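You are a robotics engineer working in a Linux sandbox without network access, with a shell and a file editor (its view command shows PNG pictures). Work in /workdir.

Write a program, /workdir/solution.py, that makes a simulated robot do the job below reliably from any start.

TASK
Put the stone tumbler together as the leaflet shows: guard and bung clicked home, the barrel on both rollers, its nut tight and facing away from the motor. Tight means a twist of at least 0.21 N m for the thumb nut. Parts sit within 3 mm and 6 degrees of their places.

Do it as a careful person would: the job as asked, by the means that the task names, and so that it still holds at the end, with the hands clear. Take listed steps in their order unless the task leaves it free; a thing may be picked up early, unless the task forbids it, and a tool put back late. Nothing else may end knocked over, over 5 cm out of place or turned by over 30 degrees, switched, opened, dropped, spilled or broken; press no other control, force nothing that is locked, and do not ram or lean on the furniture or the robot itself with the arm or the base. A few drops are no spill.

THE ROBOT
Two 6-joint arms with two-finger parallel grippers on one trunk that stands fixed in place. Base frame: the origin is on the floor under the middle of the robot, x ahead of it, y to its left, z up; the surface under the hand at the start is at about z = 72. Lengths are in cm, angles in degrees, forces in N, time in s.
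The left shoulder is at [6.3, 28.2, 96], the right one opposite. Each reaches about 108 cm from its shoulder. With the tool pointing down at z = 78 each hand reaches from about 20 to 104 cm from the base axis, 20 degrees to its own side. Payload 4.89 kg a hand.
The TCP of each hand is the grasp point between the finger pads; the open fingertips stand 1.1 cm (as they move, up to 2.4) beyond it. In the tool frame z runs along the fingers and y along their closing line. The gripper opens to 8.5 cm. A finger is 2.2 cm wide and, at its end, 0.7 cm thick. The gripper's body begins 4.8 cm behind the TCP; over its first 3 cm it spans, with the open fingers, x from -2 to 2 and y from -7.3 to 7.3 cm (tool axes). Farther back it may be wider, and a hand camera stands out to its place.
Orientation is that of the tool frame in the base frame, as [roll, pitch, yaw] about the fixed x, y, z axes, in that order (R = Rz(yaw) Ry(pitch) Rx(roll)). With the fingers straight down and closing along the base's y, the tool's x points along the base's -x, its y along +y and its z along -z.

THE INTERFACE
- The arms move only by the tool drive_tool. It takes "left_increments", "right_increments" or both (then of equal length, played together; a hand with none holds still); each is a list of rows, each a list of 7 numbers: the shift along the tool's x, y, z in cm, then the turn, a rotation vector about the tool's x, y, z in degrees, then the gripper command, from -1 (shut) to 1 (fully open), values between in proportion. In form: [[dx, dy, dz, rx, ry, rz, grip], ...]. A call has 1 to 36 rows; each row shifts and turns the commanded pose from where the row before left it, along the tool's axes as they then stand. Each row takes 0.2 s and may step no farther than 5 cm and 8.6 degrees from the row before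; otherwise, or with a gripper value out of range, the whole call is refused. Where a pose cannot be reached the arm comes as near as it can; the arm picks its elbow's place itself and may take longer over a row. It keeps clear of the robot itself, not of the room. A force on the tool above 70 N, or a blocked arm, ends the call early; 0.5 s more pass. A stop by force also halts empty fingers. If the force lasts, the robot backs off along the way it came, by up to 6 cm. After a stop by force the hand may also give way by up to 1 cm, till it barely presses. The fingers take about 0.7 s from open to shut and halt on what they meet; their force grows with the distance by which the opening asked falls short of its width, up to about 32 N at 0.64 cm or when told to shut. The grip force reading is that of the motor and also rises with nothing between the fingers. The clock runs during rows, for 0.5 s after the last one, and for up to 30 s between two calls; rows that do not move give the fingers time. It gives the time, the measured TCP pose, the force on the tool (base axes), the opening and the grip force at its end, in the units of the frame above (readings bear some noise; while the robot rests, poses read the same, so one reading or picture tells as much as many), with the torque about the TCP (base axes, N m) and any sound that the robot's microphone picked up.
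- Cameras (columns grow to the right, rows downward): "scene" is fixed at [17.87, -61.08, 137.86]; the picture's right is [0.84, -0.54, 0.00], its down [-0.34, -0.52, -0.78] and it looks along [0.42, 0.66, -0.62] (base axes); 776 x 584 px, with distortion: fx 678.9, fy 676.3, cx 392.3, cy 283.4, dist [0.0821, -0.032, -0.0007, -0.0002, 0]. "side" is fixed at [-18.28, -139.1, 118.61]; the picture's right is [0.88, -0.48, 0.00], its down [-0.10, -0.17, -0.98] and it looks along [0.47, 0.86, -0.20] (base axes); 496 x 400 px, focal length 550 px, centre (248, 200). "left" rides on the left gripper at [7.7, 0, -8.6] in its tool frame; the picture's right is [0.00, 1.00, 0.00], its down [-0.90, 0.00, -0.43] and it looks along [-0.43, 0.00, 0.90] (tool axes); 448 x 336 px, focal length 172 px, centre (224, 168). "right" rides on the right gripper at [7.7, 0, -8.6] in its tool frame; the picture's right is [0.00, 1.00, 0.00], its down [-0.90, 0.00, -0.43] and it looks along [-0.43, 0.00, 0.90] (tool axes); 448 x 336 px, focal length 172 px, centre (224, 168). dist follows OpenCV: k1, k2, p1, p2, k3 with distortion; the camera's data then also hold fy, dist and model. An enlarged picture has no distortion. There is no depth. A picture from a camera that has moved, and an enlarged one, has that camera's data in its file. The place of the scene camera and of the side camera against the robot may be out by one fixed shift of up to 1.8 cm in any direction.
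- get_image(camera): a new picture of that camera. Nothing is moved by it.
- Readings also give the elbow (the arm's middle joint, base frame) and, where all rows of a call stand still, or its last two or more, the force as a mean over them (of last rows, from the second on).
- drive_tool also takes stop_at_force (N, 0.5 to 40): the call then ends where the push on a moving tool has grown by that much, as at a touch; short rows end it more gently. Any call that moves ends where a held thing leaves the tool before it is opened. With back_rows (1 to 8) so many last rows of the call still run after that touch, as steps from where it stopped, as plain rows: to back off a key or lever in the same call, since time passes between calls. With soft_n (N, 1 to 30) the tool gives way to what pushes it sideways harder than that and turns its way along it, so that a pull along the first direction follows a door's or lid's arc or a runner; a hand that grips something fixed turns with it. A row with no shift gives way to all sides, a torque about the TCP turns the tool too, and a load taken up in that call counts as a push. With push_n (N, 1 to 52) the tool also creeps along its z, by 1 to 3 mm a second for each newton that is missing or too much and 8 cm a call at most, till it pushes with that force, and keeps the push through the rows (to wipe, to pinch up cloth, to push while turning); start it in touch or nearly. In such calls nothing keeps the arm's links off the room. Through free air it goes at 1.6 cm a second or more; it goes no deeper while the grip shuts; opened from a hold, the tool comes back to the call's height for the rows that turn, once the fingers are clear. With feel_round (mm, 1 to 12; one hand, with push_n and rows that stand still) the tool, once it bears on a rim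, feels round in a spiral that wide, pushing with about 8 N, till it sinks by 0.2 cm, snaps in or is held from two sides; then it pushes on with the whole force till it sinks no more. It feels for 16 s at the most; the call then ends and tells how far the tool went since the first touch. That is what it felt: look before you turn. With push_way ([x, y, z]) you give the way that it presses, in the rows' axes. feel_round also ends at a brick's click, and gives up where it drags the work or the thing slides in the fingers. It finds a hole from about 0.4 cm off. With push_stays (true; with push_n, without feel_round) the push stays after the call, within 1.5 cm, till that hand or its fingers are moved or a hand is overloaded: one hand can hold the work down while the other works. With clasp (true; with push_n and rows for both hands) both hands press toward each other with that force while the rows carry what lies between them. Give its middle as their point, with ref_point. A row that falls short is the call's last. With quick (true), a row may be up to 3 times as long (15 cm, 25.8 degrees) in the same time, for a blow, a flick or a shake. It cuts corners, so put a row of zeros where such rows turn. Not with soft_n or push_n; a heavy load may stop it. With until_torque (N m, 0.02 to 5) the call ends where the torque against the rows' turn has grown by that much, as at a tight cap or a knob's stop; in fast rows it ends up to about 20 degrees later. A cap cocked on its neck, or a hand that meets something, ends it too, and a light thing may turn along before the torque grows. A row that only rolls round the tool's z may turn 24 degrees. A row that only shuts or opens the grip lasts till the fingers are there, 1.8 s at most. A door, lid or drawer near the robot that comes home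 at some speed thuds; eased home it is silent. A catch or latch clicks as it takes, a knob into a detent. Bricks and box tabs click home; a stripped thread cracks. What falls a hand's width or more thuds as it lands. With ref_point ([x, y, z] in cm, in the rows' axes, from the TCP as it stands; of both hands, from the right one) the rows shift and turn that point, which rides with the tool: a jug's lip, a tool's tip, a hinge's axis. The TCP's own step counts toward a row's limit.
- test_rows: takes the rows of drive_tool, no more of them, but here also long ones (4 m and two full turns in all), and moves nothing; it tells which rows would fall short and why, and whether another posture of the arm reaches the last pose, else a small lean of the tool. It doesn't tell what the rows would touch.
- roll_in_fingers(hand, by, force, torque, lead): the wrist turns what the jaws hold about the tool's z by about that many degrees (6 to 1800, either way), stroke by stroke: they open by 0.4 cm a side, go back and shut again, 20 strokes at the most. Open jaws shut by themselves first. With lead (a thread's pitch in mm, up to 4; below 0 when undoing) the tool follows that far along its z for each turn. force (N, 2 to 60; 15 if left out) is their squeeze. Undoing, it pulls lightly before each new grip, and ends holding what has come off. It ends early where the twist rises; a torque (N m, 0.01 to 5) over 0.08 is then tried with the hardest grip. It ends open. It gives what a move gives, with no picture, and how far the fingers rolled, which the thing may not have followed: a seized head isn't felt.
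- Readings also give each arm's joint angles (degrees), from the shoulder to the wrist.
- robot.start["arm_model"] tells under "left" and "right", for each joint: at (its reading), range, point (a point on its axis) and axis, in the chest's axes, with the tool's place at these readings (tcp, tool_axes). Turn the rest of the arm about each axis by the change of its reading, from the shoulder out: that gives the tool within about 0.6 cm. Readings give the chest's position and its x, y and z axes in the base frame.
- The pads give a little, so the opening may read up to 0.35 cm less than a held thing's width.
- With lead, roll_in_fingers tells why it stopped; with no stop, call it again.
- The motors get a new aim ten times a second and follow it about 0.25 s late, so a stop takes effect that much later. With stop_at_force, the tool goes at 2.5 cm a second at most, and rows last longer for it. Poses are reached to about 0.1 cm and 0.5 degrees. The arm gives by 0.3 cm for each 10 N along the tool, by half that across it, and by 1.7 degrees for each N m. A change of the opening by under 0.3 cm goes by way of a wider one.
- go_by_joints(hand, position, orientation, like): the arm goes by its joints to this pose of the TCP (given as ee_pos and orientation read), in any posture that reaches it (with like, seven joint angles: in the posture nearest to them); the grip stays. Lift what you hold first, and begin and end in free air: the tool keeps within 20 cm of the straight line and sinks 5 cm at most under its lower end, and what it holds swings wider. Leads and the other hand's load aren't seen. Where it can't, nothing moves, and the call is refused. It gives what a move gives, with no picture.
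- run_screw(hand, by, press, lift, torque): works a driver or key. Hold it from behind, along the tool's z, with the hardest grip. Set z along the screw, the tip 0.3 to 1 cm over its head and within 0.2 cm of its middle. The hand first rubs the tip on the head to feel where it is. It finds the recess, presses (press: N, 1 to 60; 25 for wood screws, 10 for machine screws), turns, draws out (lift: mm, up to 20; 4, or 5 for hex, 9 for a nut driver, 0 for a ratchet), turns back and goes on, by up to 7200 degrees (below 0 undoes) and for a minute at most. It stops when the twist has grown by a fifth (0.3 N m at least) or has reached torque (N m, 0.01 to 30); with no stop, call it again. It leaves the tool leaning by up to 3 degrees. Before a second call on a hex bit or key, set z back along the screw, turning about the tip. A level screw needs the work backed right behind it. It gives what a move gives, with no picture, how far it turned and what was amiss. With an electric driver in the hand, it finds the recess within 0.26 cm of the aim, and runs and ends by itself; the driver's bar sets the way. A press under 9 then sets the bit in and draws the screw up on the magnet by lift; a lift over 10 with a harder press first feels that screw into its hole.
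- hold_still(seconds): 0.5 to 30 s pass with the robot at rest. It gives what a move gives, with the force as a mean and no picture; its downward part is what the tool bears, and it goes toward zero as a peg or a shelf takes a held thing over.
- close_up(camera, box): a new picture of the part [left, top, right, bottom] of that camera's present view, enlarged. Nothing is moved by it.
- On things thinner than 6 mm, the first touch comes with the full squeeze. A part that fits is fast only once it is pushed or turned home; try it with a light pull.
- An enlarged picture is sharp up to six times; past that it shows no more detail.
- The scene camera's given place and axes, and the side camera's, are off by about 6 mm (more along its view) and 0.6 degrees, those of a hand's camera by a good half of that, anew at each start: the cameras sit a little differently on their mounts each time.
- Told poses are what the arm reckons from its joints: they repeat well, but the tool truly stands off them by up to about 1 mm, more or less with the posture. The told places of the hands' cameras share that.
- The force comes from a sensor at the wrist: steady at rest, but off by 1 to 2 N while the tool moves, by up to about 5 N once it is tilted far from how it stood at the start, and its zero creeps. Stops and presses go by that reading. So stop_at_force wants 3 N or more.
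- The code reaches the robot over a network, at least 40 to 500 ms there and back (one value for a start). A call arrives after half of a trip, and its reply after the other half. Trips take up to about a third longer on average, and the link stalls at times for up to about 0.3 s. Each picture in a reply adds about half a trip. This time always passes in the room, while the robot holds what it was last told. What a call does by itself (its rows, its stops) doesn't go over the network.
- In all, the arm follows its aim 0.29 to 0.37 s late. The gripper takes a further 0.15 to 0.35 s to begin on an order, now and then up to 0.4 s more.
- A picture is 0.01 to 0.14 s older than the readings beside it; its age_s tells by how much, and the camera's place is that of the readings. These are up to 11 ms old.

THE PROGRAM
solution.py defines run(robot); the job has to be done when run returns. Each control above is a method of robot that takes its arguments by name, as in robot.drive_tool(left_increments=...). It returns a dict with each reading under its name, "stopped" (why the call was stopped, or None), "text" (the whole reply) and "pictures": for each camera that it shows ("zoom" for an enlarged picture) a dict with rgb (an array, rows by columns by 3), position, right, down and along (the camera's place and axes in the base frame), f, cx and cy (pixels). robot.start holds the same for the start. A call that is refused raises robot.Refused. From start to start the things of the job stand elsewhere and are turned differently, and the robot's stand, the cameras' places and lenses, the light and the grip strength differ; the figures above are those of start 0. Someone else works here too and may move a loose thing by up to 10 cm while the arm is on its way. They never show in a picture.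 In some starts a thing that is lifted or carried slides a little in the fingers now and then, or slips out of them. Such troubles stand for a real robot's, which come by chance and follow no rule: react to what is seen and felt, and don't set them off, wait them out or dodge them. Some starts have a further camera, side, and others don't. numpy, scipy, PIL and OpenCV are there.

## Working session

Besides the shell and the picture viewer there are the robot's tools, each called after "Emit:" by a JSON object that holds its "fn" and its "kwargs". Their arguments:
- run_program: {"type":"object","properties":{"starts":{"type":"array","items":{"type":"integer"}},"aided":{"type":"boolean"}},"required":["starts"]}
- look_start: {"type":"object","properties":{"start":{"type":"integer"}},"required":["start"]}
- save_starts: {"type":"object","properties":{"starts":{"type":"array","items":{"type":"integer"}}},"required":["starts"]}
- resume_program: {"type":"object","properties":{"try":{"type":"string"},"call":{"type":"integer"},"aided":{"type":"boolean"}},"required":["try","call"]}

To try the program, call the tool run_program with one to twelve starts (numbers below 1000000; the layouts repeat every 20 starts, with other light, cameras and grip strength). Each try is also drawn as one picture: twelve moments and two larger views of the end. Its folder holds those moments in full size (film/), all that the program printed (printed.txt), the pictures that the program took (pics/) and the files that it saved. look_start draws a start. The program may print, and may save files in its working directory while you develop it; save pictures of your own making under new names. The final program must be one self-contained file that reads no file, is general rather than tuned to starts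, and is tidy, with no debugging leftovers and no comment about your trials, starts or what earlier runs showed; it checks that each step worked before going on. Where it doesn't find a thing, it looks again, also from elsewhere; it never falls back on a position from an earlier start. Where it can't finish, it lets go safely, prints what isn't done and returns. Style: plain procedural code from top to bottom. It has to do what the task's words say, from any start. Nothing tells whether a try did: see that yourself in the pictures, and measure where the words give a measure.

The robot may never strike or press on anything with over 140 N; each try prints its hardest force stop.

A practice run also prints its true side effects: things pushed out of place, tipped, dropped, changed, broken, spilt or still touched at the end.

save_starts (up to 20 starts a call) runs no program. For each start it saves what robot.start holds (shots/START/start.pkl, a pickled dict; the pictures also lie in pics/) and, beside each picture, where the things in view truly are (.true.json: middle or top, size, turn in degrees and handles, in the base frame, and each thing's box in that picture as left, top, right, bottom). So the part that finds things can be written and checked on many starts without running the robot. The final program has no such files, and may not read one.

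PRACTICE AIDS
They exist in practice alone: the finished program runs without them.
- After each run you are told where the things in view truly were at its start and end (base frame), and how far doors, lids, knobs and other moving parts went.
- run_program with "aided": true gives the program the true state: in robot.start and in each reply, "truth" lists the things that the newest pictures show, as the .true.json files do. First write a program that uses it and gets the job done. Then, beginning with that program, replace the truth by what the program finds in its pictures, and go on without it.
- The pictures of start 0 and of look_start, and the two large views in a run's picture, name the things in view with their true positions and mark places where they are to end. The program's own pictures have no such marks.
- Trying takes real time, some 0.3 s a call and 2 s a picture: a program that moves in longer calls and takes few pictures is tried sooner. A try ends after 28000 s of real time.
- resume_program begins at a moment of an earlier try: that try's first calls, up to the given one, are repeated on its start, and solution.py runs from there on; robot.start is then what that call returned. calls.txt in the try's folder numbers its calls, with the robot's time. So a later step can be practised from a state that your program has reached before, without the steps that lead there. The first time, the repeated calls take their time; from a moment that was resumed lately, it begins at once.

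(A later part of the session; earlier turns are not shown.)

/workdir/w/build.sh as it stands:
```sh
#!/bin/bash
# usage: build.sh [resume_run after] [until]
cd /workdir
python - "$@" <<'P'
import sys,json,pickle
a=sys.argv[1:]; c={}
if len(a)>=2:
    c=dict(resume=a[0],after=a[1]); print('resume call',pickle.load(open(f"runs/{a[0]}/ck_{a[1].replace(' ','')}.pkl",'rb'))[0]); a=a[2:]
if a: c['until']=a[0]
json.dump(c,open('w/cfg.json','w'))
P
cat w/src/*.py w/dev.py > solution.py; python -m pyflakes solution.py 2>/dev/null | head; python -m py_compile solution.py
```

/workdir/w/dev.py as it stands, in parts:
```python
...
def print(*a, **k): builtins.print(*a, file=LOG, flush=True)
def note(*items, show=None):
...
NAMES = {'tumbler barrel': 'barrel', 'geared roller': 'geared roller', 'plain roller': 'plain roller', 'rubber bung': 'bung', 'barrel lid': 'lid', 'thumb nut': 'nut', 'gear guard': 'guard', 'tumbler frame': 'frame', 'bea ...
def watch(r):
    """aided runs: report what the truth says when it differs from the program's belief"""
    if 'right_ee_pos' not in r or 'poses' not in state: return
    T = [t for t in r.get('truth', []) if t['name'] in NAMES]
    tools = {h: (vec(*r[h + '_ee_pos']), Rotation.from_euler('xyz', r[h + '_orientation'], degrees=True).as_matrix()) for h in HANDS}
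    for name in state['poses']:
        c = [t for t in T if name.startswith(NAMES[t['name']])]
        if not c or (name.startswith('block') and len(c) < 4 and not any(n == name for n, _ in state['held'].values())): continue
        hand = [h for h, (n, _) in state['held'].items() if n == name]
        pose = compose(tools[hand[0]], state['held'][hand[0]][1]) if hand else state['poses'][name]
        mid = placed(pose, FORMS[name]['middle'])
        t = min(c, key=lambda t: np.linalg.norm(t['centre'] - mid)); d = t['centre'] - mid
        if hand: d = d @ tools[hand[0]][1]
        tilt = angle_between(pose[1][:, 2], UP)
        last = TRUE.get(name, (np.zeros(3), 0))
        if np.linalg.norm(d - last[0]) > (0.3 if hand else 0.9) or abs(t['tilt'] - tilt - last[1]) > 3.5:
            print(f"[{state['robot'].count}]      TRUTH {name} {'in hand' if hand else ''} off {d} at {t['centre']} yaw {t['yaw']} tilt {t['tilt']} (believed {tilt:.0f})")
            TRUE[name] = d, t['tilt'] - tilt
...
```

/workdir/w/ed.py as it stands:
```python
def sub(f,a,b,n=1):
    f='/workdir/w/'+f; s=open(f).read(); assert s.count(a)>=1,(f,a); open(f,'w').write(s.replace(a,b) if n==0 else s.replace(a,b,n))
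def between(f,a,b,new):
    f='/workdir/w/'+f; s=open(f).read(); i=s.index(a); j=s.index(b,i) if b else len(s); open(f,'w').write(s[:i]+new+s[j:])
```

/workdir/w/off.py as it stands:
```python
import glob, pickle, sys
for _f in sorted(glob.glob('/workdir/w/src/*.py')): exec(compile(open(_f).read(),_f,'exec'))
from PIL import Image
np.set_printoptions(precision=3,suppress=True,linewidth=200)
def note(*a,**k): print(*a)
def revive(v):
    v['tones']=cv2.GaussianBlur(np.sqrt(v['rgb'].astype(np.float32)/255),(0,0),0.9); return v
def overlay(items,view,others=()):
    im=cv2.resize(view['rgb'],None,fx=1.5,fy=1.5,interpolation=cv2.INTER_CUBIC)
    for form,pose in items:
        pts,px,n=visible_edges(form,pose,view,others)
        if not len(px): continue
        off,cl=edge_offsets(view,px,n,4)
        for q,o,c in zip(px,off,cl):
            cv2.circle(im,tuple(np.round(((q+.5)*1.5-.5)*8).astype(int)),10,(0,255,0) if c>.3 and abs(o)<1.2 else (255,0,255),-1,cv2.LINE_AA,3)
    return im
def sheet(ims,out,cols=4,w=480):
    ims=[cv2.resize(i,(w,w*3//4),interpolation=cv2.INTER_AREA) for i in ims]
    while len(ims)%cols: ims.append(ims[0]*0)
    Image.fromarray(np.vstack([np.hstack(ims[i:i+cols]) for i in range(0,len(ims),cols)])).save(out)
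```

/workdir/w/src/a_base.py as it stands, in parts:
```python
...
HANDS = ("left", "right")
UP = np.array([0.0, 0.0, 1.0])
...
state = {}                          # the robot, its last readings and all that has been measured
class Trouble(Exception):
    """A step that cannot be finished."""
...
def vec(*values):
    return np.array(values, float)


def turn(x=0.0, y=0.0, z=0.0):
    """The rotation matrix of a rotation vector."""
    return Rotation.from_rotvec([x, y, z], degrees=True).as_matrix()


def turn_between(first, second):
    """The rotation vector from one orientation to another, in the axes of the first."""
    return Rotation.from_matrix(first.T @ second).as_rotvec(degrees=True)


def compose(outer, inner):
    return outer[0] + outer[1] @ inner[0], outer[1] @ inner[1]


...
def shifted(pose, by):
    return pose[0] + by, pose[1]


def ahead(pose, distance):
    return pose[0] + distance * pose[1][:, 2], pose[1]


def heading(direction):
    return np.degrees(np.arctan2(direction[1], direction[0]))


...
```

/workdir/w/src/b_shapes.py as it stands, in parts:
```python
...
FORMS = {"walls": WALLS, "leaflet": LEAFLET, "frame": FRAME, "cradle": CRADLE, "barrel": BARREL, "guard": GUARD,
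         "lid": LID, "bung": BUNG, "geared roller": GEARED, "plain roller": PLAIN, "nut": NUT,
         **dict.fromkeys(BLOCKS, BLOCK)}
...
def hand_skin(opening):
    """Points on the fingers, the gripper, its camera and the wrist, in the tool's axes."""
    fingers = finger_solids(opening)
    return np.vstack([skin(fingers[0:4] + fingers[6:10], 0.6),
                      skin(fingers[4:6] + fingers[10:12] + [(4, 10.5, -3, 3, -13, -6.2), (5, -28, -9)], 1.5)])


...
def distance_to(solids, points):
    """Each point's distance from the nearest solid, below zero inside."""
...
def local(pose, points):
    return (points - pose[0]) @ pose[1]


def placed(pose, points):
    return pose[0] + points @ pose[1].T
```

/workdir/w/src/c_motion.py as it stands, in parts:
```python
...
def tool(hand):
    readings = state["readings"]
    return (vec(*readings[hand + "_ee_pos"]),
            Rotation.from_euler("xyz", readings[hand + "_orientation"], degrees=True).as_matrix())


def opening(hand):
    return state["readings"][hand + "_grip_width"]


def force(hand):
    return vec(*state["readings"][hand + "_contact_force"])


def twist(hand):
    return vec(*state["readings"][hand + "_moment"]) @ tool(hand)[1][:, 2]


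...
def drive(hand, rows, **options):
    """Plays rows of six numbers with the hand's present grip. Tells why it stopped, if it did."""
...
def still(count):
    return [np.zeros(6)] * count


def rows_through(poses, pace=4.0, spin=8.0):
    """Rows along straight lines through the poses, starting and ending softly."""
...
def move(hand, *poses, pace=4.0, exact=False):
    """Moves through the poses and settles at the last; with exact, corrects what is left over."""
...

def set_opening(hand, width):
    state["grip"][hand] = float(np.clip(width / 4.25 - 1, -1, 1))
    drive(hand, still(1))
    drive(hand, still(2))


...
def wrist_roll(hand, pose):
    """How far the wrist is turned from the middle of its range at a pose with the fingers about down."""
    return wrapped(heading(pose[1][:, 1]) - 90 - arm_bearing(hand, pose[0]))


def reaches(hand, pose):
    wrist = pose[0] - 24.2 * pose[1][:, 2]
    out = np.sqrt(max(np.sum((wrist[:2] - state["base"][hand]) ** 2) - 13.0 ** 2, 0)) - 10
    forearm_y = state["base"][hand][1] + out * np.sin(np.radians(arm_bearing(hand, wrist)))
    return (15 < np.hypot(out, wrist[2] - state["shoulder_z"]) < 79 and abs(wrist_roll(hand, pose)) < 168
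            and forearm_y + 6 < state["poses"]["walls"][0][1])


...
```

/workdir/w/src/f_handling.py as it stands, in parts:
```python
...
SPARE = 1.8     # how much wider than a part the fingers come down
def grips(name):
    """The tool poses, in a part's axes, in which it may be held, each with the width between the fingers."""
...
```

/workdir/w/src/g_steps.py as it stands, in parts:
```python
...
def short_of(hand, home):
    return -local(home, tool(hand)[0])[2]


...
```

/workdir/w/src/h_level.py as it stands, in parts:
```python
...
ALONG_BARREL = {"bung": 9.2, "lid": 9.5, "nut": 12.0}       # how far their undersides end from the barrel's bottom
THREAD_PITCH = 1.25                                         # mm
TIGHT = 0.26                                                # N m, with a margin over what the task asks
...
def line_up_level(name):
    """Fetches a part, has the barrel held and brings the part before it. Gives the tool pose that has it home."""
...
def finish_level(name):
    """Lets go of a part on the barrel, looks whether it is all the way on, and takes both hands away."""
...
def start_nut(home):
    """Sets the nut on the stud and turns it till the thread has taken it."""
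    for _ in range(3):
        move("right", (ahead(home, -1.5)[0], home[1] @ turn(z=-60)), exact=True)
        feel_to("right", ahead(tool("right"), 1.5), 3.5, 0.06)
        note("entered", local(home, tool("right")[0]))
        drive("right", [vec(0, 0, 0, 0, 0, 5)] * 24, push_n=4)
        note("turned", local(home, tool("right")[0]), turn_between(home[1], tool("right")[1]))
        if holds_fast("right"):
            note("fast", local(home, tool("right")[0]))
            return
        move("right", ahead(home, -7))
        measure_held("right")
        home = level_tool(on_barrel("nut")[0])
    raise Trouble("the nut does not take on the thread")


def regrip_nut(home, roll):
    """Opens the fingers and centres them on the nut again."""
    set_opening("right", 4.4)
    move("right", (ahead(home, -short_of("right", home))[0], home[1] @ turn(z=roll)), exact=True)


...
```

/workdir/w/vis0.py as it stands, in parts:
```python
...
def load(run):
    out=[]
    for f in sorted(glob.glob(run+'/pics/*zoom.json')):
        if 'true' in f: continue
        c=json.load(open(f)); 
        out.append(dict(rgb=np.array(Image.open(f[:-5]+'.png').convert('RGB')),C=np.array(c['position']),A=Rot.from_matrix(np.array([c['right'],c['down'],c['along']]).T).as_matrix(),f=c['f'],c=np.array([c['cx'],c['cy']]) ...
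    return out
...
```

View /workdir/runs/019_start46/film.png

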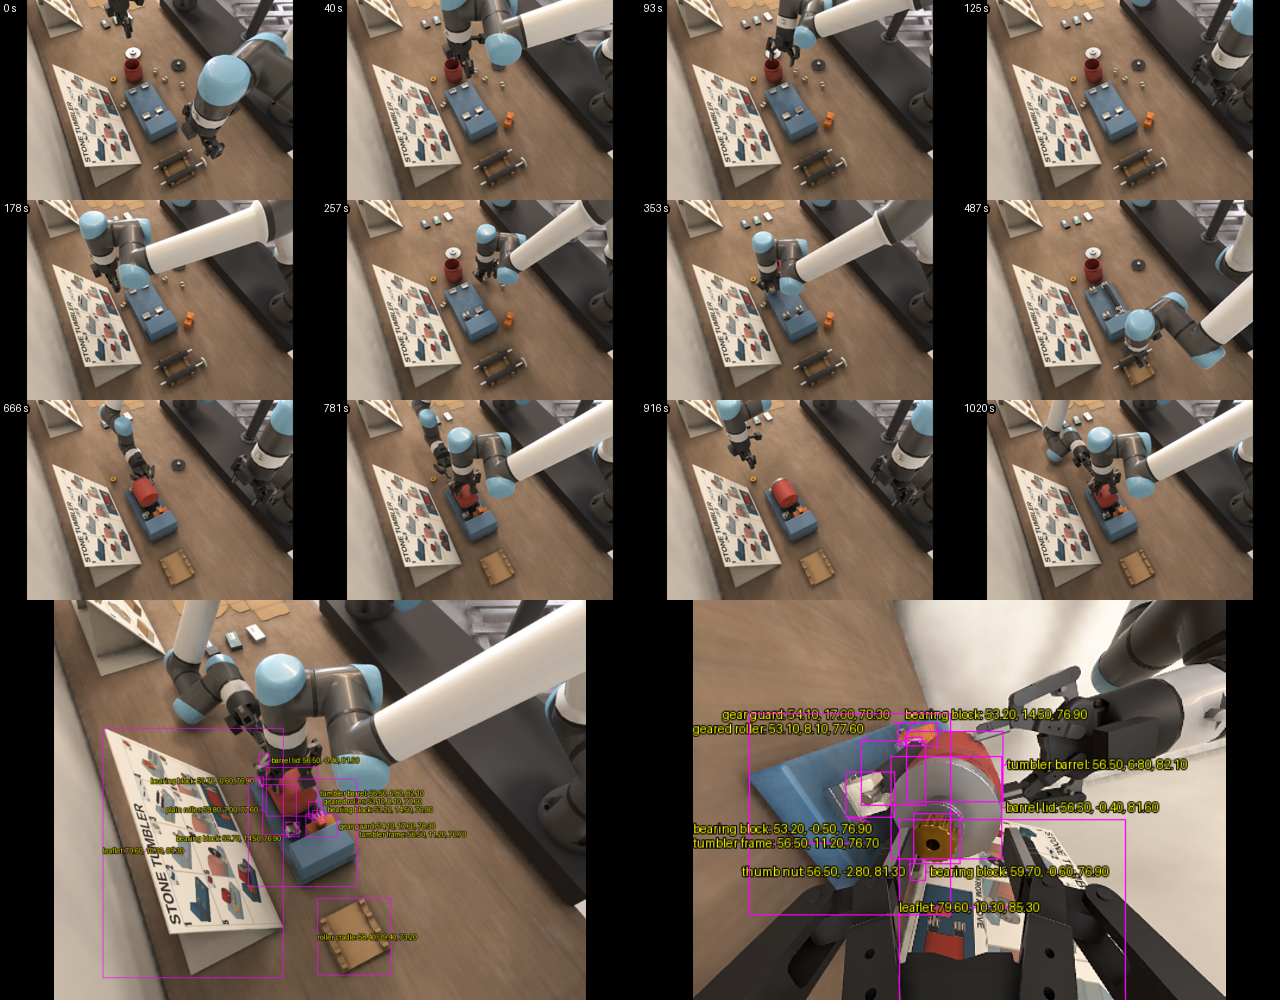

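```bash
cd /workdir
cat > /tmp/a.py <<'E'
exec(open('/workdir/w/off.py').read())
for run,ck,name in (('019_start49','block3','block 4'),('019_start50','block1','block 2')):
    c,st=pickle.load(open(f'/workdir/runs/{run}/ck_{ck}.pkl','rb')); state.update(st)
    print(run,{k:(v[0].round(1).tolist(),round(heading(v[1][:,0]))) for k,v in state['poses'].items()})
    for hand in HANDS:
      for grip,width in grips(name):
        pose=compose(state['poses'][name],grip); pts=placed(pose,hand_skin(width+SPARE))
        ds={n:distance_to(FORMS[n]['solids'],local(p,pts)) for n,p in state['poses'].items() if n!=name}
        n=min(ds,key=lambda n:ds[n].min())
        print(hand,width,round(wrist_roll(hand,pose)),[reaches(hand,shifted(pose,l*UP)) for l in (0,12)],n,ds[n].min().round(2),local(pose,pts[ds[n].argmin()]).round(1))
E
python /tmp/a.py; for s in 49 50; do grep -v "options\|^ " runs/019_start$s/log.txt | tail -14 | cut -c1-150; done; echo; sed -n '/== guard done/,$p' runs/019_start45/log.txt | grep -v "options\|^ " | cut -c1-190 | head -30; grep -h "TRUTH\|TROUBLE" runs/019_start{41,44,46,49,50,45}/log.txt | cut -c1-140 | head -30
```

```text
019_start49 {'walls': ([99.2, 68.8, 72.0], 0), 'frame': ([61.5, 11.2, 72.1], 0), 'leaflet': ([75.4, 2.6, 72.0], 0), 'barrel': ([78.3, -29.1, 72.1], 0), 'guard': ([44.7, 23.0, 72.1], 13), 'lid': ([47.0, -23.6, 72.1], 0), 'bung': ([52.7, -10.9, 72.1], 0), 'geared roller': ([68.1, 37.7, 74.6], -8), 'plain roller': ([67.2, 31.3, 74.6], -8), 'nut': ([67.3, -9.5, 72.1], 0), 'block 1': ([64.7, 14.4, 75.7], 0), 'block 2': ([58.3, 14.4, 75.7], 0), 'block 3': ([64.7, -0.6, 75.7], 0), 'block 4': ([46.6, 28.2, 72.1], 132), 'cradle': ([67.7, 34.5, 72.0], -98)}
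left 2.4 -137 [np.True_, np.True_] guard 0.24 [-1.4  3.1 -1.6]
left 2.4 43 [np.True_, np.True_] guard 0.24 [ 1.4 -3.1 -1.6]
left 1.6 133 [np.True_, np.True_] guard 0.05 [ 1.5  5.1 -2.6]
left 1.6 -47 [np.True_, np.True_] guard 0.05 [-1.5 -5.1 -2.6]
right 2.4 171 [np.False_, np.False_] guard 0.24 [-1.4  3.1 -1.6]
right 2.4 -9 [np.True_, np.True_] guard 0.24 [ 1.4 -3.1 -1.6]
right 1.6 81 [np.True_, np.True_] guard 0.05 [ 1.5  5.1 -2.6]
right 1.6 -99 [np.True_, np.True_] guard 0.05 [-1.5 -5.1 -2.6]
019_start50 {'walls': ([94.0, 58.8, 72.0], 0), 'frame': ([56.5, 1.2, 72.2], 0), 'leaflet': ([72.3, -9.5, 72.0], 1), 'barrel': ([69.9, -43.9, 72.1], 0), 'guard': ([40.8, 6.5, 72.2], -50), 'lid': ([38.9, -36.1, 72.1], 0), 'bung': ([39.0, -6.4, 72.2], 0), 'geared roller': ([53.4, 26.3, 74.7], -5), 'plain roller': ([53.1, 19.9, 74.7], -3), 'nut': ([56.7, -30.5, 72.1], 0), 'block 1': ([59.7, 4.5, 75.8], 0), 'block 2': ([68.3, 6.4, 72.2], 42), 'block 3': ([49.7, -31.0, 72.1], 97), 'block 4': ([30.1, -15.3, 72.1], 15), 'cradle': ([53.2, 23.1, 72.0], -93)}
left 2.4 151 [np.True_, np.True_] leaflet -0.34 [10.5 -3.  -6.2]
left 2.4 -29 [np.True_, np.True_] frame 0.21 [10.5 -3.  -6.2]
left 1.6 61 [np.True_, np.True_] frame -0.31 [ 2.   6.9 -5.6]
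left 1.6 -119 [np.True_, np.True_] leaflet -0.38 [10.5  3.  -7.6]
right 2.4 104 [np.True_, np.True_] leaflet -0.34 [10.5 -3.  -6.2]
right 2.4 -76 [np.True_, np.True_] frame 0.21 [10.5 -3.  -6.2]
right 1.6 14 [np.True_, np.True_] frame -0.31 [ 2.   6.9 -5.6]
right 1.6 -166 [np.True_, np.True_] leaflet -0.38 [10.5  3.  -7.6]
[173] frame [-0.04 -0.02 -0.  ] 1.00
[178] lowered [ 0.01 -0.01  0.02]
[187] frame [ 0.02  0.03 -0.  ] 0.98
[187] seat block 3 [-0.02  0.02 -0.  ] [ 0.09 -0.06 -0.06] 0.95
== block 3 done at call 187, clock 437.5 real 304
[187] TROUBLE there is no room to grip the block 4
[197] match block 4 [46.6  28.21 72.08] 132.21 0.32 0.95
[197] TROUBLE there is no room to grip the block 4
[207] match block 4 [46.6  28.23 72.08] 132.24 0.29 0.93
[207] TROUBLE there is no room to grip the block 4
[217] match block 4 [46.59 28.21 72.08] 132.22 0.31 0.95
[217] TROUBLE there is no room to grip the block 4
Traceback (most recent call last):
<run_path>.Trouble: there is no room to grip the block 4
[107] frame [ 0.07 -0.02 -0.  ] 1.00
[112] lowered [ 0.    0.1  -0.02]
[121] frame [-0.02  0.03 -0.  ] 1.00
[121] seat block 1 [ 0.06 -0.01 -0.01] [ 0.05 -0.06 -0.03] 0.95
== block 1 done at call 121, clock 258.6 real 175
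[121] TROUBLE there is no room to grip the block 2
[131] match block 2 [68.27  6.44 72.19] 41.86 0.37 0.97
[131] TROUBLE there is no room to grip the block 2
[141] match block 2 [68.27  6.43 72.19] 41.88 0.37 0.95
[141] TROUBLE there is no room to grip the block 2
[151] match block 2 [68.29  6.41 72.19] 41.85 0.38 0.94
[151] TROUBLE there is no room to grip the block 2
Traceback (most recent call last):
<run_path>.Trouble: there is no room to grip the block 2

== guard done at call 332, clock 644.5 real 471
[337] match barrel [ 86.86 -29.76  72.04] 0.00 0.55 0.91
[339] match barrel [ 86.86 -29.74  72.02] 0.00 0.55 0.93
[349] gripped barrel 1.04 0.90 41.20
[351]   drive_tool: stopped in row 16 (right hand): the held thing left the tool; the commanded pose is now th ['heard: thud']
[351]      TRUTH barrel in hand off [-21.09  -6.32  13.6 ] at [88.1, -28.4, 76.5] yaw -102.0 tilt 90 (believed 0)
[351] TROUBLE the barrel slipped out of the fingers
[352]      TRUTH barrel  off [ 21.02  -6.42 -13.66] at [88.1, -28.4, 76.5] yaw -102.0 tilt 90 (believed 0)
[381] match barrel [ 87.58 -28.56  72.07] 0.00 0.10 0.12
[383] match barrel [ 90.78 -28.97  72.07] 0.00 0.06 0.12
[385] match barrel [ 89.55 -24.25  72.07] 0.00 0.04 0.06
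[387] match barrel [ 81.22 -23.47  72.07] 0.00 0.02 0.07
[389] match barrel [ 85.79 -37.27  72.07] 0.00 0.02 0.01
Traceback (most recent call last):
<run_path>.Trouble: the barrel slipped out of the fingers

During handling of the above exception, another exception occurred:

Traceback (most recent call last):
<run_path>.Trouble: the barrel is not to be seen
[196]      TRUTH block 4  off [ 6.21 -4.92  0.04] at [66.8, -22.7, 73.4] yaw 126.0 tilt 0 (believed 0)
[203]      TRUTH block 4  off [-0.11  0.07  0.05] at [66.8, -22.7, 73.4] yaw 126.0 tilt 0 (believed 0)
[623] TROUBLE the nut is not all the way on
[401]      TRUTH bung in hand off [-0.22 -0.21  0.06] at [56.1, -10.0, 82.3] yaw 0.0 tilt 90 (believed 90)
[461]      TRUTH lid in hand off [-0.27 -0.13  0.12] at [56.3, -9.9, 82.2] yaw 180.0 tilt 90 (believed 90)
[540]      TRUTH lid  off [ 0.04 -1.76 -0.58] at [56.5, -0.7, 81.5] yaw -151.0 tilt 109 (believed 90)
[540]      TRUTH bung  off [-0.05 -1.65 -0.86] at [56.4, -0.9, 81.3] yaw -13.0 tilt 110 (believed 90)
[540]      TRUTH nut  off [-0.35 -1.45 -1.7 ] at [56.2, -3.1, 80.5] yaw 34.0 tilt 110 (believed 89)
[542]      TRUTH lid  off [-0.06 -1.16 -0.28] at [56.4, -0.1, 81.8] yaw -170.0 tilt 98 (believed 90)
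[542]      TRUTH bung  off [ 0.05 -0.85 -0.36] at [56.5, -0.1, 81.8] yaw -11.0 tilt 95 (believed 90)
[542]      TRUTH nut  off [-0.45 -0.75 -0.6 ] at [56.1, -2.4, 81.6] yaw 84.0 tilt 95 (believed 89)
[542] TROUBLE the right arm was stopped: stopped in row 14 (right hand): the arm was blocked (forearm on something outside); the commanded p
[543]      TRUTH lid  off [ 0.04 -1.56 -0.58] at [56.5, -0.5, 81.5] yaw -156.0 tilt 106 (believed 90)
[543]      TRUTH bung  off [ 0.05 -1.15 -0.66] at [56.5, -0.4, 81.5] yaw -12.0 tilt 101 (believed 90)
[543]      TRUTH nut  off [-0.45 -1.15 -1.1 ] at [56.1, -2.8, 81.1] yaw 89.0 tilt 101 (believed 89)
[545]      TRUTH lid  off [ 0.04 -1.46 -0.48] at [56.5, -0.4, 81.6] yaw -161.0 tilt 100 (believed 90)
[545]      TRUTH bung  off [ 0.05 -1.15 -0.56] at [56.5, -0.4, 81.6] yaw -3.0 tilt 96 (believed 90)
[545]      TRUTH nut  off [-0.05 -1.15 -0.9 ] at [56.5, -2.8, 81.3] yaw 100.0 tilt 96 (believed 89)
[187] TROUBLE there is no room to grip the block 4
[197] TROUBLE there is no room to grip the block 4
[207] TROUBLE there is no room to grip the block 4
[217] TROUBLE there is no room to grip the block 4
[121] TROUBLE there is no room to grip the block 2
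[131] TROUBLE there is no room to grip the block 2
[141] TROUBLE there is no room to grip the block 2
[151] TROUBLE there is no room to grip the block 2
[351]      TRUTH barrel in hand off [-21.09  -6.32  13.6 ] at [88.1, -28.4, 76.5] yaw -102.0 tilt 90 (believed 0)
[351] TROUBLE the barrel slipped out of the fingers
[352]      TRUTH barrel  off [ 21.02  -6.42 -13.66] at [88.1, -28.4, 76.5] yaw -102.0 tilt 90 (believed 0)
```

```bash
cd /workdir; python - <<'E'
exec(open('/workdir/w/ed.py').read())
f='src/h_level.py'
between(f,'def regrip_nut',None,'''def stroke(centre, first, last, rows, **options):
    """Opens the fingers, rolls back to the first angle, shuts them on the nut and rolls on to the last."""
    set_grip("right", 4.0)
    drive("right", still(1) + rows_through([tool("right"), (centre[0], centre[1] @ turn(z=first))], 1.0, 8.0) + still(2))
    slack, free = twist("right"), force("right")
    note("back", local(centre, tool("right")[0]), turn_between(centre[1], tool("right")[1]), vec(*state["readings"]["right_joint angles"]).round())
    set_grip("right", 0)
    stopped = drive("right", still(1) + [vec(0, 0, 0, 0, 0, (last - first) / rows)] * rows + still(2), **options)
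    note("stroke", local(centre, tool("right")[0]), turn_between(centre[1], tool("right")[1]), vec(*state["readings"]["right_joint angles"]).round(),
         (force("right") - free).round(1), slack - twist("right"), opening("right"))
    return stopped, slack


def fit_nut(name):
    home = line_up_level(name)
    start_nut(home)
    del state["held"]["right"]
    centre = ahead(home, -short_of("right", home))
    for _ in range(32):
        centre = ahead(centre, THREAD_PITCH / 3)
        if stroke(centre, -60, 60, 8, until_torque=0.2)[0]:
            break
    hardest = 0.0
    for _ in range(3):
        _, slack = stroke(centre, -25, -22, 1)
        twists = []
        for _ in range(14):
            drive("right", [vec(0, 0, 0, 0, 0, 3)] + still(2))
            twists.append(slack - twist("right"))
        note("twists", np.array(twists))
        hardest = max(hardest, sorted(twists)[-2])
        if hardest >= TIGHT:
            break
    set_opening("right", 4.4)
    move("right", centre)
    finish_level(name)
    if hardest < TIGHT:
        raise Trouble("the nut does not get tight")
''')
sub(f,'THREAD_PITCH = 1.25                                         # mm','THREAD_PITCH = 0.125')
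sub(f,'''        note("turned", local(home, tool("right")[0]), turn_between(home[1], tool("right")[1]))''','''        note("turned", local(home, tool("right")[0]), turn_between(home[1], tool("right")[1]), vec(*state["readings"]["right_joint angles"]).round())''')
sub('src/c_motion.py','''def set_opening(hand, width):
    state["grip"][hand] = float(np.clip(width / 4.25 - 1, -1, 1))
''','''def set_grip(hand, width):
    """Sets the opening that the next rows ask for."""
    state["grip"][hand] = float(np.clip(width / 4.25 - 1, -1, 1))


def set_opening(hand, width):
    set_grip(hand, width)
''')
sub('dev.py','''    for name in state['poses']:
        c =''','''    ys = {NAMES[t['name']]: t['centre'][1] for t in T if t['name'] in ('tumbler barrel', 'geared roller', 'plain roller') and t['centre'][2] > 77.3 and t['tilt'] > 80 and t['centre'][2] < 82.3}
    if 'barrel' in ys and any(abs(TRUE.get('y' + n, 0) - y) > .05 for n, y in ys.items()):
        TRUE.update({'y' + n: y for n, y in ys.items()}); print(f"[{state['robot'].count}]      AXIAL", ys)
    for name in state['poses']:
        c =''')
E
w/build.sh 019_start46 lid
```

```text
resume call 487
```

Emit:
{"fn": "resume_program", "kwargs": {"try": "019_start46", "call": 487, "aided": true}}

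```text
start 46: the program ran to its end; ended at 1220 s after 147 calls; force stops 0; side effects: none; picture: runs/020_start46/film.png
truly, at the start (base frame, cm): bearing block middle [41.9, -1.0, 73.4], turned -80.0 degrees; bearing block middle [43.8, -7.9, 73.4], turned 145.0 degrees; bearing block middle [66.5, 3.3, 73.4], turned 114.0 degrees; bearing block middle [35.8, 6.3, 73.4], turned -18.0 degrees; geared roller middle [57.4, 42.8, 74.5], turned -92.0 degrees; plain roller middle [58.3, 36.3, 74.5], turned -92.0 degrees; tumbler barrel middle [54.6, -11.0, 77.0], turned 153.0 degrees; barrel lid middle [48.7, -25.5, 73.2], turned -143.0 degrees; gear guard middle [43.7, 24.8, 75.3], turned -48.0 degrees; rubber bung middle [30.5, -6.5, 73.7], turned 169.0 degrees; thumb nut middle [65.1, -13.5, 72.8], turned -61.0 degrees; roller cradle middle [58.4, 39.6, 73.2], turned -92.0 degrees; tumbler frame middle [56.5, 11.3, 76.7], turned -90.0 degrees; leaflet middle [79.6, 10.3, 85.3], turned -91.0 degrees
truly, at the end (base frame, cm): bearing block middle [53.1, 14.4, 77.5], turned -96.0 degrees; bearing block middle [68.4, 14.3, 73.2], turned 78.0 degrees; bearing block middle [46.8, 0.7, 73.3], turned 28.0 degrees; bearing block middle [67.4, -0.4, 73.2], turned -84.0 degrees; geared roller middle [50.2, 8.4, 76.7], turned -128.0 degrees; plain roller middle [66.5, 7.1, 73.1], turned 1.0 degrees; tumbler barrel middle [57.5, 6.6, 79.5], turned 15.0 degrees; barrel lid middle [59.1, 0.8, 79.4], turned -167.0 degrees; gear guard middle [53.8, 17.4, 78.6], turned -94.0 degrees; rubber bung middle [59.1, 0.8, 79.5], turned 15.0 degrees; thumb nut middle [59.7, -1.3, 79.5], turned 15.0 degrees; marble sample middle [39.0, -55.0, 72.8], turned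 -86.0 degrees; marble sample middle [46.5, -55.0, 72.8], turned -95.0 degrees; sample mailer left inner wall middle [29.5, -63.3, 72.1], turned to 0.0 degrees (shut 90.0, open 0.0); sample mailer left wall top middle [29.5, -66.5, 72.1], turned to 0.0 degrees (shut 90.0, open 0.0); marble sample middle [54.0, -55.0, 72.8], turned -87.0 degrees
truly, parts that move: sample mailer left inner wall turns from 90 (shut) to 0 (open) degrees: 0 at the start, 0 to 0 on the way, 0 at the end; sample mailer left wall top turns from 90 (shut) to 0 (open) degrees: 0 at the start, 0 to 0 on the way, 0 at the end
FAILED <run_path>.Trouble: the nut is not to be seen
```

```bash
cd /workdir; grep -v "options\|match\|^ " runs/020_start46/log.txt | cut -c1-170 | head -70; ls runs/020_start46/film; grep -c . runs/020_start46/calls.txt
```

```text
[488]      AXIAL {'geared roller': 8.1, 'plain roller': 7.0, 'barrel': 6.9}
[503] gripped nut 2.91 2.90 30.70
[509]      TRUTH nut in hand off [-0.28 -0.08  0.12] at [56.4, -12.0, 82.2] yaw 180.0 tilt 90 (believed 90)
[515]      AXIAL {'geared roller': 8.1, 'plain roller': 7.0, 'barrel': 6.8}
[515] holding [ 0.03 -0.   -0.62] [-2.3 -0.2 18.4]
[517]      AXIAL {'geared roller': 8.1, 'plain roller': 6.9, 'barrel': 6.8}
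[518] held nut [-0.12 -0.1   0.03] [ 0.    0.01 -0.  ] 0.84
[522]      AXIAL {'geared roller': 8.0, 'plain roller': 6.9, 'barrel': 6.8}
[526]      TRUTH nut in hand off [0.02 0.05 0.09] at [56.6, -2.5, 82.2] yaw 179.0 tilt 90 (believed 90)
[527] entered [-0.05 -0.11 -0.69]
[528]      AXIAL {'geared roller': 8.2, 'plain roller': 7.0, 'barrel': 6.9}
[528] turned [-0.11  0.12 -0.46] [-0.35  0.1  60.1 ] [  1.  46.   0. 102.  54.  -1.  56.]
[530]      AXIAL {'geared roller': 8.1, 'plain roller': 7.0, 'barrel': 6.9}
[530] fast [-0.12  0.14 -0.49]
[531] back [ 0.16 -0.14 -0.1 ] [  0.38   0.53 -59.8 ] [  1.  45.   0. 114. 115.  -0. -15.]
[532]      AXIAL {'geared roller': 8.1, 'plain roller': 6.9, 'barrel': 6.8}
[532]      TRUTH block 4  off [-0.08  0.09 -0.03] at [53.1, -0.5, 77.0] yaw 90.0 tilt 4 (believed 0)
[532] stroke [ 0.04  0.18 -0.13] [-0.07  0.04 60.6 ] [  1.  46.   0. 103.  59.  -1.  61.] [ 8.6  0.7 -1. ] 0.01 2.88
[533]      TRUTH block 4  off [ 0.02  0.09 -0.13] at [53.2, -0.5, 76.9] yaw 90.0 tilt 0 (believed 0)
[533] back [ 0.04 -0.27 -0.08] [  0.74   0.54 -60.3 ] [  1.  45.   0. 115. 116.  -0. -14.]
[534]      TRUTH block 4  off [-0.08  0.09 -0.03] at [53.1, -0.5, 77.0] yaw 89.0 tilt 5 (believed 0)
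[534] stroke [ 0.04  0.18 -0.03] [-0.17  0.09 59.6 ] [  1.  46.   0. 103.  60.  -1.  61.] [10.5  2.5 -1.1] 0.05 2.91
[535]      AXIAL {'geared roller': 8.0, 'plain roller': 6.9, 'barrel': 6.8}
[535]      TRUTH block 4  off [ 0.02  0.09 -0.13] at [53.2, -0.5, 76.9] yaw 90.0 tilt 1 (believed 0)
[535] back [-0.01 -0.44 -0.11] [  0.65   0.58 -59.8 ] [  1.  45.   0. 115. 116.  -0. -14.]
[536]      AXIAL {'geared roller': 8.1, 'plain roller': 6.9, 'barrel': 6.8}
[536]      TRUTH block 4  off [-0.08  0.09  0.07] at [53.1, -0.5, 77.1] yaw 89.0 tilt 11 (believed 0)
[536] stroke [ 0.09  0.17 -0.04] [-0.17  0.09 59.7 ] [  1.  46.   0. 103.  59.  -1.  60.] [16.6  2.5  1.8] 0.05 2.88
[537]      TRUTH block 2  off [-0.01  0.06 -0.03] at [53.2, 14.5, 77.0] yaw -91.0 tilt 5 (believed 0)
[537]      TRUTH block 4  off [-0.18  0.09  0.17] at [53.0, -0.5, 77.2] yaw 89.0 tilt 16 (believed 0)
[537] back [-0.09 -0.61 -0.02] [  1.02   0.58 -59.3 ] [  1.  45.   0. 115. 115.   0. -14.]
[538]      AXIAL {'geared roller': 8.2, 'plain roller': 6.8, 'barrel': 6.7}
[538]      TRUTH nut  off [-0.86  0.1  -0.51] at [55.7, -1.5, 81.7] yaw -3.0 tilt 91 (believed 90)
[538]      TRUTH block 4  off [-1.08  0.09  0.57] at [52.1, -0.5, 77.6] yaw 85.0 tilt 95 (believed 0)
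[538] stroke [-0.22 -0.35 -0.03] [ 0.47 -0.27 60.4 ] [  1.  46.   0. 103.  58.  -1.  60.] [ 6.  -0.6 -2.9] 0.07 2.88
[539]   drive_tool: None ['heard: pop']
[539]      AXIAL {'barrel': 6.6}
[539]      TRUTH barrel  off [ 0.14 -0.22 -0.92] at [56.6, 6.6, 81.2] yaw 0.0 tilt 90 (believed 90)
[539]      TRUTH lid  off [ 0.14 -0.16 -0.88] at [56.6, 0.9, 81.2] yaw -179.0 tilt 90 (believed 90)
[539]      TRUTH bung  off [ 0.15 -0.05 -0.96] at [56.6, 0.7, 81.2] yaw 0.0 tilt 90 (believed 90)
[539]      TRUTH geared roller  off [-1.27  0.16 -0.63] at [51.9, 8.2, 77.0] yaw 179.0 tilt 97 (believed 90)
[539]      TRUTH plain roller  off [ 1.66  0.17 -0.73] at [61.3, 7.1, 76.9] yaw 177.0 tilt 97 (believed 90)
[539]      TRUTH nut  off [ 0.04 -0.   -1.01] at [56.6, -1.6, 81.2] yaw 0.0 tilt 90 (believed 90)
[539]      TRUTH block 1  off [0.37 0.06 0.17] at [60.0, 14.5, 77.2] yaw 94.0 tilt 20 (believed 0)
[539]      TRUTH block 2  off [-0.11  0.06  0.17] at [53.1, 14.5, 77.2] yaw -93.0 tilt 14 (believed 0)
[539]      TRUTH block 3  off [ 2.86  0.06 -0.43] at [62.5, -0.5, 76.6] yaw -85.0 tilt 171 (believed 0)
[539]      TRUTH block 4  off [-2.78  0.29 -0.43] at [50.4, -0.3, 76.6] yaw 81.0 tilt 173 (believed 0)
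[539] back [ 0.01 -0.29 -0.11] [  0.65   0.58 -59.7 ] [  1.  45.   0. 114. 108.  -0. -20.]
[540]      AXIAL {'barrel': 6.7}
[540]      TRUTH block 1  off [ 0.47 -0.04  0.37] at [60.1, 14.4, 77.4] yaw 94.0 tilt 39 (believed 0)
[540]      TRUTH block 2  off [-0.21  0.06  0.17] at [53.0, 14.5, 77.2] yaw -94.0 tilt 22 (believed 0)
[540] stroke [-0.11  0.15 -0.25] [-0.8   0.15 60.  ] [  1.  47.   0. 101.  49.  -2.  52.] [ 11.8 -13.1  -4.2] 0.21 2.91
[541]      AXIAL {'barrel': 6.8}
[541]      TRUTH barrel  off [ 0.44 -0.02 -2.32] at [56.9, 6.8, 79.8] yaw -5.0 tilt 95 (believed 90)
[541]      TRUTH guard  off [-0.48  0.1   0.42] at [53.5, 17.7, 78.8] yaw -91.0 tilt 10 (believed 0)
[541]      TRUTH lid  off [ 0.44 -0.36 -2.88] at [56.9, 0.7, 79.2] yaw -173.0 tilt 95 (believed 90)
[541]      TRUTH bung  off [ 0.55  0.15 -2.86] at [57.0, 0.9, 79.3] yaw -2.0 tilt 95 (believed 90)
[541]      TRUTH plain roller  off [ 6.86  0.17 -4.53] at [66.5, 7.1, 73.1] yaw 1.0 tilt 90 (believed 90)
[541]      TRUTH nut  off [ 0.44  0.2  -3.11] at [57.0, -1.4, 79.1] yaw -1.0 tilt 95 (believed 90)
[541]      TRUTH block 1  off [-6.83  0.06  0.37] at [52.8, 14.5, 77.4] yaw -96.0 tilt 47 (believed 0)
[541]      TRUTH block 2  off [-0.41  0.06  0.37] at [52.8, 14.5, 77.4] yaw -96.0 tilt 47 (believed 0)
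[541]      TRUTH block 3  off [ 7.76  0.16 -3.83] at [67.4, -0.4, 73.2] yaw -84.0 tilt 90 (believed 0)
[541] back [ 0.36 -0.42  0.32] [  1.1    0.95 -59.89] [  2.  46.   0. 115. 123.  -0.  -8.]
[542]      TRUTH block 1  off [-6.83  0.06  0.37] at [52.8, 14.5, 77.4] yaw -96.0 tilt 52 (believed 0)
[542]      TRUTH block 2  off [-0.41  0.06  0.37] at [52.8, 14.5, 77.4] yaw -96.0 tilt 52 (believed 0)
[542] stroke [ 0.22 -0.32  0.26] [ 1.01 -0.48 60.2 ] [  1.  45.   0. 105.  68.  -0.  68.] [ 4.7  3.7 -4.1] 0.10 0.00
[543]      AXIAL {'barrel': 6.7}
[543]      TRUTH geared roller  off [-2.17  0.26 -0.63] at [51.0, 8.3, 77.0] yaw -143.0 tilt 97 (believed 90)
[543]      TRUTH block 1  off [-6.83 -0.04  0.37] at [52.8, 14.4, 77.4] yaw -95.0 tilt 59 (believed 0)
[543]      TRUTH block 2  off [-0.41 -0.04  0.37] at [52.8, 14.4, 77.4] yaw -95.0 tilt 59 (believed 0)
00_0s.png
01_40s.png
02_93s.png
03_143s.png
04_198s.png
05_286s.png
06_438s.png
07_600s.png
08_781s.png
09_916s.png
10_1073s.png
11_1220s.png
634
```

```bash
cd /workdir
python - <<'E'
exec(open('/workdir/w/ed.py').read())
f='src/h_level.py'
between(f,'def stroke',None,'''def roll(angle, pace=15.0, **options):
    count = int(np.ceil(abs(angle) / pace))
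    return drive("right", still(1) + [vec(0, 0, 0, 0, 0, angle / count)] * count + still(2), **options)


def fit_nut(name):
    home = line_up_level(name)
    start_nut(home)
    del state["held"]["right"]
    centre = tool("right")[0], home[1]
    def show(tag, free=None):
        note(tag, local(centre, tool("right")[0]), turn_between(centre[1], tool("right")[1]), vec(*state["readings"]["right_joint angles"]).round(1)[3:],
             (force("right") - (0 if free is None else free)).round(1), twist("right"), opening("right"), force("left").round(1))
    show("fast")
    set_opening("right", 4.2)
    show("open")
    move("right", centre, exact=True)
    show("centre")
    for a in (-30, -30, 30, 30, 30, 30, -120):
        roll(a); show("free")
    free = force("right")
    for k in range(2):
        set_opening("right", 0); show("shut", free)
        for a in (30, 30, 30, 30):
            roll(a); show("  on", free)
        set_grip("right", 4.2); roll(-120, 24); show("back", free)
    for k in range(3):
        set_grip("right", 0); roll(120); show("  on", free)
        set_grip("right", 4.2); roll(-120, 24); show("back", free)
    roll(60)
    raise SystemError
''')
E
w/build.sh 019_start46 lid
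```

```text
resume call 487
```

Emit:
{"fn": "resume_program", "kwargs": {"try": "019_start46", "call": 487, "aided": true}}

```text
start 46: the program ran to its end; ended at 1062 s after 79 calls; force stops 0; side effects: tb barrel is still touched; picture: runs/021_start46/film.png
truly, at the start (base frame, cm): bearing block middle [41.9, -1.0, 73.4], turned -80.0 degrees; bearing block middle [43.8, -7.9, 73.4], turned 145.0 degrees; bearing block middle [66.5, 3.3, 73.4], turned 114.0 degrees; bearing block middle [35.8, 6.3, 73.4], turned -18.0 degrees; geared roller middle [57.4, 42.8, 74.5], turned -92.0 degrees; plain roller middle [58.3, 36.3, 74.5], turned -92.0 degrees; tumbler barrel middle [54.6, -11.0, 77.0], turned 153.0 degrees; barrel lid middle [48.7, -25.5, 73.2], turned -143.0 degrees; gear guard middle [43.7, 24.8, 75.3], turned -48.0 degrees; rubber bung middle [30.5, -6.5, 73.7], turned 169.0 degrees; thumb nut middle [65.1, -13.5, 72.8], turned -61.0 degrees; roller cradle middle [58.4, 39.6, 73.2], turned -92.0 degrees; tumbler frame middle [56.5, 11.3, 76.7], turned -90.0 degrees; leaflet middle [79.6, 10.3, 85.3], turned -91.0 degrees
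truly, at the end (base frame, cm): bearing block middle [53.2, 14.5, 76.9], turned -90.0 degrees; bearing block middle [59.7, 14.5, 76.9], turned 90.0 degrees; bearing block middle [53.2, -0.5, 76.9], turned 90.0 degrees; bearing block middle [59.7, -0.5, 76.9], turned -90.0 degrees; geared roller middle [53.1, 8.2, 77.6], turned 180.0 degrees; plain roller middle [59.8, 7.0, 77.6], turned 180.0 degrees; tumbler barrel middle [56.5, 6.8, 82.0], turned 0.0 degrees; barrel lid middle [56.9, -0.2, 81.7], turned -145.0 degrees; gear guard middle [54.1, 17.6, 78.3], turned -90.0 degrees; rubber bung middle [56.9, -0.4, 81.6], turned 11.0 degrees; thumb nut middle [93.9, -52.0, 73.5], turned -81.0 degrees; tumbler frame middle [56.5, 11.2, 76.7], turned -90.0 degrees; leaflet middle [79.6, 10.3, 85.3], turned -91.0 degrees; roller cradle middle [58.4, 39.4, 73.2], turned -92.0 degrees
FAILED SystemError
```

```bash
cd /workdir; grep -v "options\|match\|^ \|AXIAL" runs/021_start46/log.txt | cut -c1-170 | head -50
```

```text
[503] gripped nut 2.91 2.90 30.50
[505]      TRUTH nut in hand off [-0.12 -0.01  0.55] at [53.4, -20.0, 92.4] yaw -75.0 tilt 0 (believed 1)
[517] holding [ 0.05 -0.06 -0.61] [-2.7  1.8 18.7]
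[520] held nut [-0.41 -0.12  0.67] [-0.01 -3.24 -0.  ] 0.91
[521]      TRUTH nut in hand off [ 0.18  0.06 -0.18] at [56.4, -6.1, 82.7] yaw -180.0 tilt 90 (believed 86)
[529]   drive_tool: stopped in row 25 (right hand): the force on the tool changed by as much as was asked; the ['heard: pop']
[529]      TRUTH lid  off [-0.26 -0.66 -0.38] at [56.2, 0.4, 81.7] yaw 177.0 tilt 94 (believed 90)
[529] entered [-0.83 -0.94 -0.99]
[530]      TRUTH lid  off [ 0.34 -1.26  0.02] at [56.8, -0.2, 82.1] yaw 179.0 tilt 91 (believed 90)
[530]      TRUTH nut in hand off [-0.27 -0.01 -0.29] at [56.7, -2.2, 82.0] yaw 177.0 tilt 90 (believed 87)
[530] turned [ 0.04 -0.07 -0.8 ] [ -0.08  -0.02 -30.5 ] [ -0.  47.   0.  99.  41.   0. -46.]
[532] fast [-0.   -0.08 -0.8 ]
[532] fast [0. 0. 0.] [  0.02   0.06 -30.4 ] [ 98.8  41.2   0.1 -45.5] [-1.3 -3.   1.1] 0.03 2.91 [-2.2  2.2 20.2]
[533]      TRUTH lid  off [ 0.34 -2.16 -0.58] at [56.8, -1.1, 81.5] yaw -143.0 tilt 115 (believed 90)
[533]      TRUTH nut  off [ 0.45 -1.59 -1.9 ] at [57.0, -3.5, 80.3] yaw 169.0 tilt 115 (believed 87)
[534] open [ 0.    0.07 -0.08] [  0.02   0.06 -30.4 ] [ 98.8  41.    0.1 -45.5] [1.2 1.1 0.9] 0.01 4.23 [-2.5  1.4 20.7]
[538] centre [-0.03  0.03  0.  ] [ 0.02 -0.    0.  ] [ 95.7  29.9   0.  -25.2] [ 1.  -0.1  1.3] 0.01 4.23 [-1.9  0.3 19.8]
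[539] free [-0.07  0.02  0.05] [  0.11   0.03 -30.  ] [ 99.9  45.2   0.1 -41.5] [-1.  -0.1  1.3] 0.03 4.29 [-1.8  0.6 20.4]
[540]      TRUTH lid  off [ 0.54 -2.06 -0.48] at [57.0, -1.0, 81.6] yaw -138.0 tilt 110 (believed 90)
[540] free [-0.07  0.03  0.09] [ -0.07  -0.04 -59.9 ] [104.2  60.9  -0.1 -58.1] [0.8 0.7 0.6] 0.01 4.23 [-2.2  0.3 20.6]
[541]      TRUTH nut  off [ 26.95 -34.59  -8.7 ] at [83.5, -36.5, 73.5] yaw -49.0 tilt 90 (believed 87)
[541] free [-0.06  0.07  0.11] [ -0.18  -0.1  -30.1 ] [100.9  48.4  -0.3 -38.9] [0.9 0.7 0.5] 0.02 4.23 [-2.3  0.4 20.5]
[542]      TRUTH nut  off [ 37.35 -50.09  -8.7 ] at [93.9, -52.0, 73.5] yaw -81.0 tilt 90 (believed 87)
[542] free [-0.08  0.06  0.13] [ 0.12 -0.    0.  ] [ 97.1  35.5   0.  -20. ] [1.3 1.4 1.5] -0.02 4.23 [-2.2 -0.1 19.9]
[543] free [-0.05  0.02  0.14] [-0.08 -0.08 30.  ] [93.6 22.5 -0.2 -1.9] [0.8 0.5 1.8] -0.00 4.23 [-2.5 -0.1 19.9]
[544] free [-0.06  0.05  0.06] [-0.26 -0.06 60.2 ] [90.1  9.4 -0.3 15.9] [0.8 0.9 1.5] 0.02 4.23 [-2.6 -0.4 19.8]
[545] free [-0.07  0.03  0.1 ] [ -0.07  -0.04 -60.2 ] [106.8  71.2  -0.1 -49.9] [0.5 0.7 1.4] -0.00 4.23 [-2.1 -0.4 19.8]
[546]      TRUTH lid  off [ 0.34 -1.26 -0.28] at [56.8, -0.2, 81.8] yaw -159.0 tilt 95 (believed 90)
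[547] shut [-0.06  0.02  0.1 ] [ -0.07  -0.04 -60.2 ] [106.8  71.2  -0.1 -49.9] [ 0.3  0.5 -0.3] 0.01 0.00 [-2.1 -0.3 20.1]
[548]   on [-0.11  0.02  0.1 ] [ -0.28  -0.07 -30.2 ] [103.5  57.9  -0.4 -31. ] [0.6 0.4 0.2] -0.00 0.00 [-2.2 -0.5 20.3]
[549]   on [-0.11 -0.    0.13] [-0.48 -0.09 -0.05] [100.2  45.3  -0.5 -11.8] [0.3 0.3 0.1] 0.01 0.00 [-2.  -0.5 20. ]
[550]      TRUTH lid  off [ 0.34 -1.46 -0.38] at [56.8, -0.4, 81.7] yaw -152.0 tilt 99 (believed 90)
[550]   on [-0.09  0.02  0.15] [-0.28 -0.08 29.8 ] [96.4 32.1 -0.4  6.6] [ 0.1  1.  -0.1] 0.01 0.00 [-2.7 -0.3 20. ]
[551]   on [-0.1  -0.    0.15] [-0.35 -0.11 59.9 ] [92.9 19.3 -0.4 25. ] [0.3 0.3 0. ] -0.00 0.00 [-2.  -0.7 20.1]
[552] back [-0.07 -0.04  0.09] [ -0.26  -0.04 -60.2 ] [109.   79.7  -0.3 -43.1] [ 0.3 -0.2 -0.6] 0.01 4.17 [-1.9 -0.3 20.1]
[554] shut [-0.08 -0.    0.11] [ -0.26  -0.04 -60.3 ] [108.9  79.7  -0.3 -43.1] [ 0.4  0.2 -0.3] 0.01 0.00 [-2.3 -1.  19.6]
[555]   on [-0.04  0.01  0.09] [ -0.37  -0.05 -30.2 ] [105.6  65.7  -0.4 -24.5] [ 0.3 -0.3 -0.2] -0.00 0.00 [-2.2 -1.1 19.7]
[556]   on [-0.11 -0.06  0.04] [-0.18 -0.    0.  ] [102.1  52.2  -0.1  -5.8] [0.2 0.1 0.2] 0.01 0.00 [-2.3 -0.4 20.3]
[557]   on [-0.16 -0.1   0.06] [-0.37 -0.   29.7 ] [98.6 39.2 -0.3 12.5] [-0.5  0.1 -0.5] -0.01 0.00 [-2.2 -1.  19.1]
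[558]   on [-0.12 -0.07 -0.  ] [-0.07  0.04 59.6 ] [94.7 25.6 -0.1 30.4] [ 1.   0.2 -0.4] -0.00 0.00 [-2.3 -0.6 19.9]
[559] back [-0.15 -0.1   0.06] [ -0.07  -0.04 -60.3 ] [110.2  85.3  -0.1 -38.7] [ 0.6  0.5 -0.1] 0.01 4.20 [-2.2  0.  20.4]
[560]   on [-0.12 -0.04  0.02] [ 0.02 -0.01 60.  ] [96.1 31.2  0.1 35.9] [ 0.3 -0.1  0.1] 0.02 0.00 [-2.  -0.4 19.9]
[561] back [-0.1  -0.04  0.06] [ -0.07  -0.04 -60.4 ] [111.1  90.2  -0.1 -34.7] [ 0.8  0.6 -1. ] 0.01 4.20 [-2.3 -0.5 19.8]
[562]   on [-0.16 -0.09  0.05] [ 0.02 -0.01 60.  ] [97.5 36.1  0.  40.2] [-0.5  0.  -0.4] 0.01 0.00 [-2.1 -0.3 19.9]
[563] back [-0.16 -0.05  0.03] [  0.02   0.01 -60.2 ] [112.1  95.4   0.  -30.4] [0.6 0.5 0.1] 0.01 4.23 [-2.3  0.2 20.6]
[564]   on [-0.16 -0.09  0.09] [-0.07  0.04 59.7 ] [98.8 40.6 -0.1 43.9] [ 0.7  0.4 -0.1] -0.00 0.00 [-2.4 -0.9 19.8]
[565] back [-0.16 -0.05  0.06] [  0.2    0.01 -60.4 ] [112.6  98.6   0.1 -28. ] [0.2 0.6 0.5] -0.00 4.23 [-1.9 -1.2 19.7]
Traceback (most recent call last):
SystemError
```

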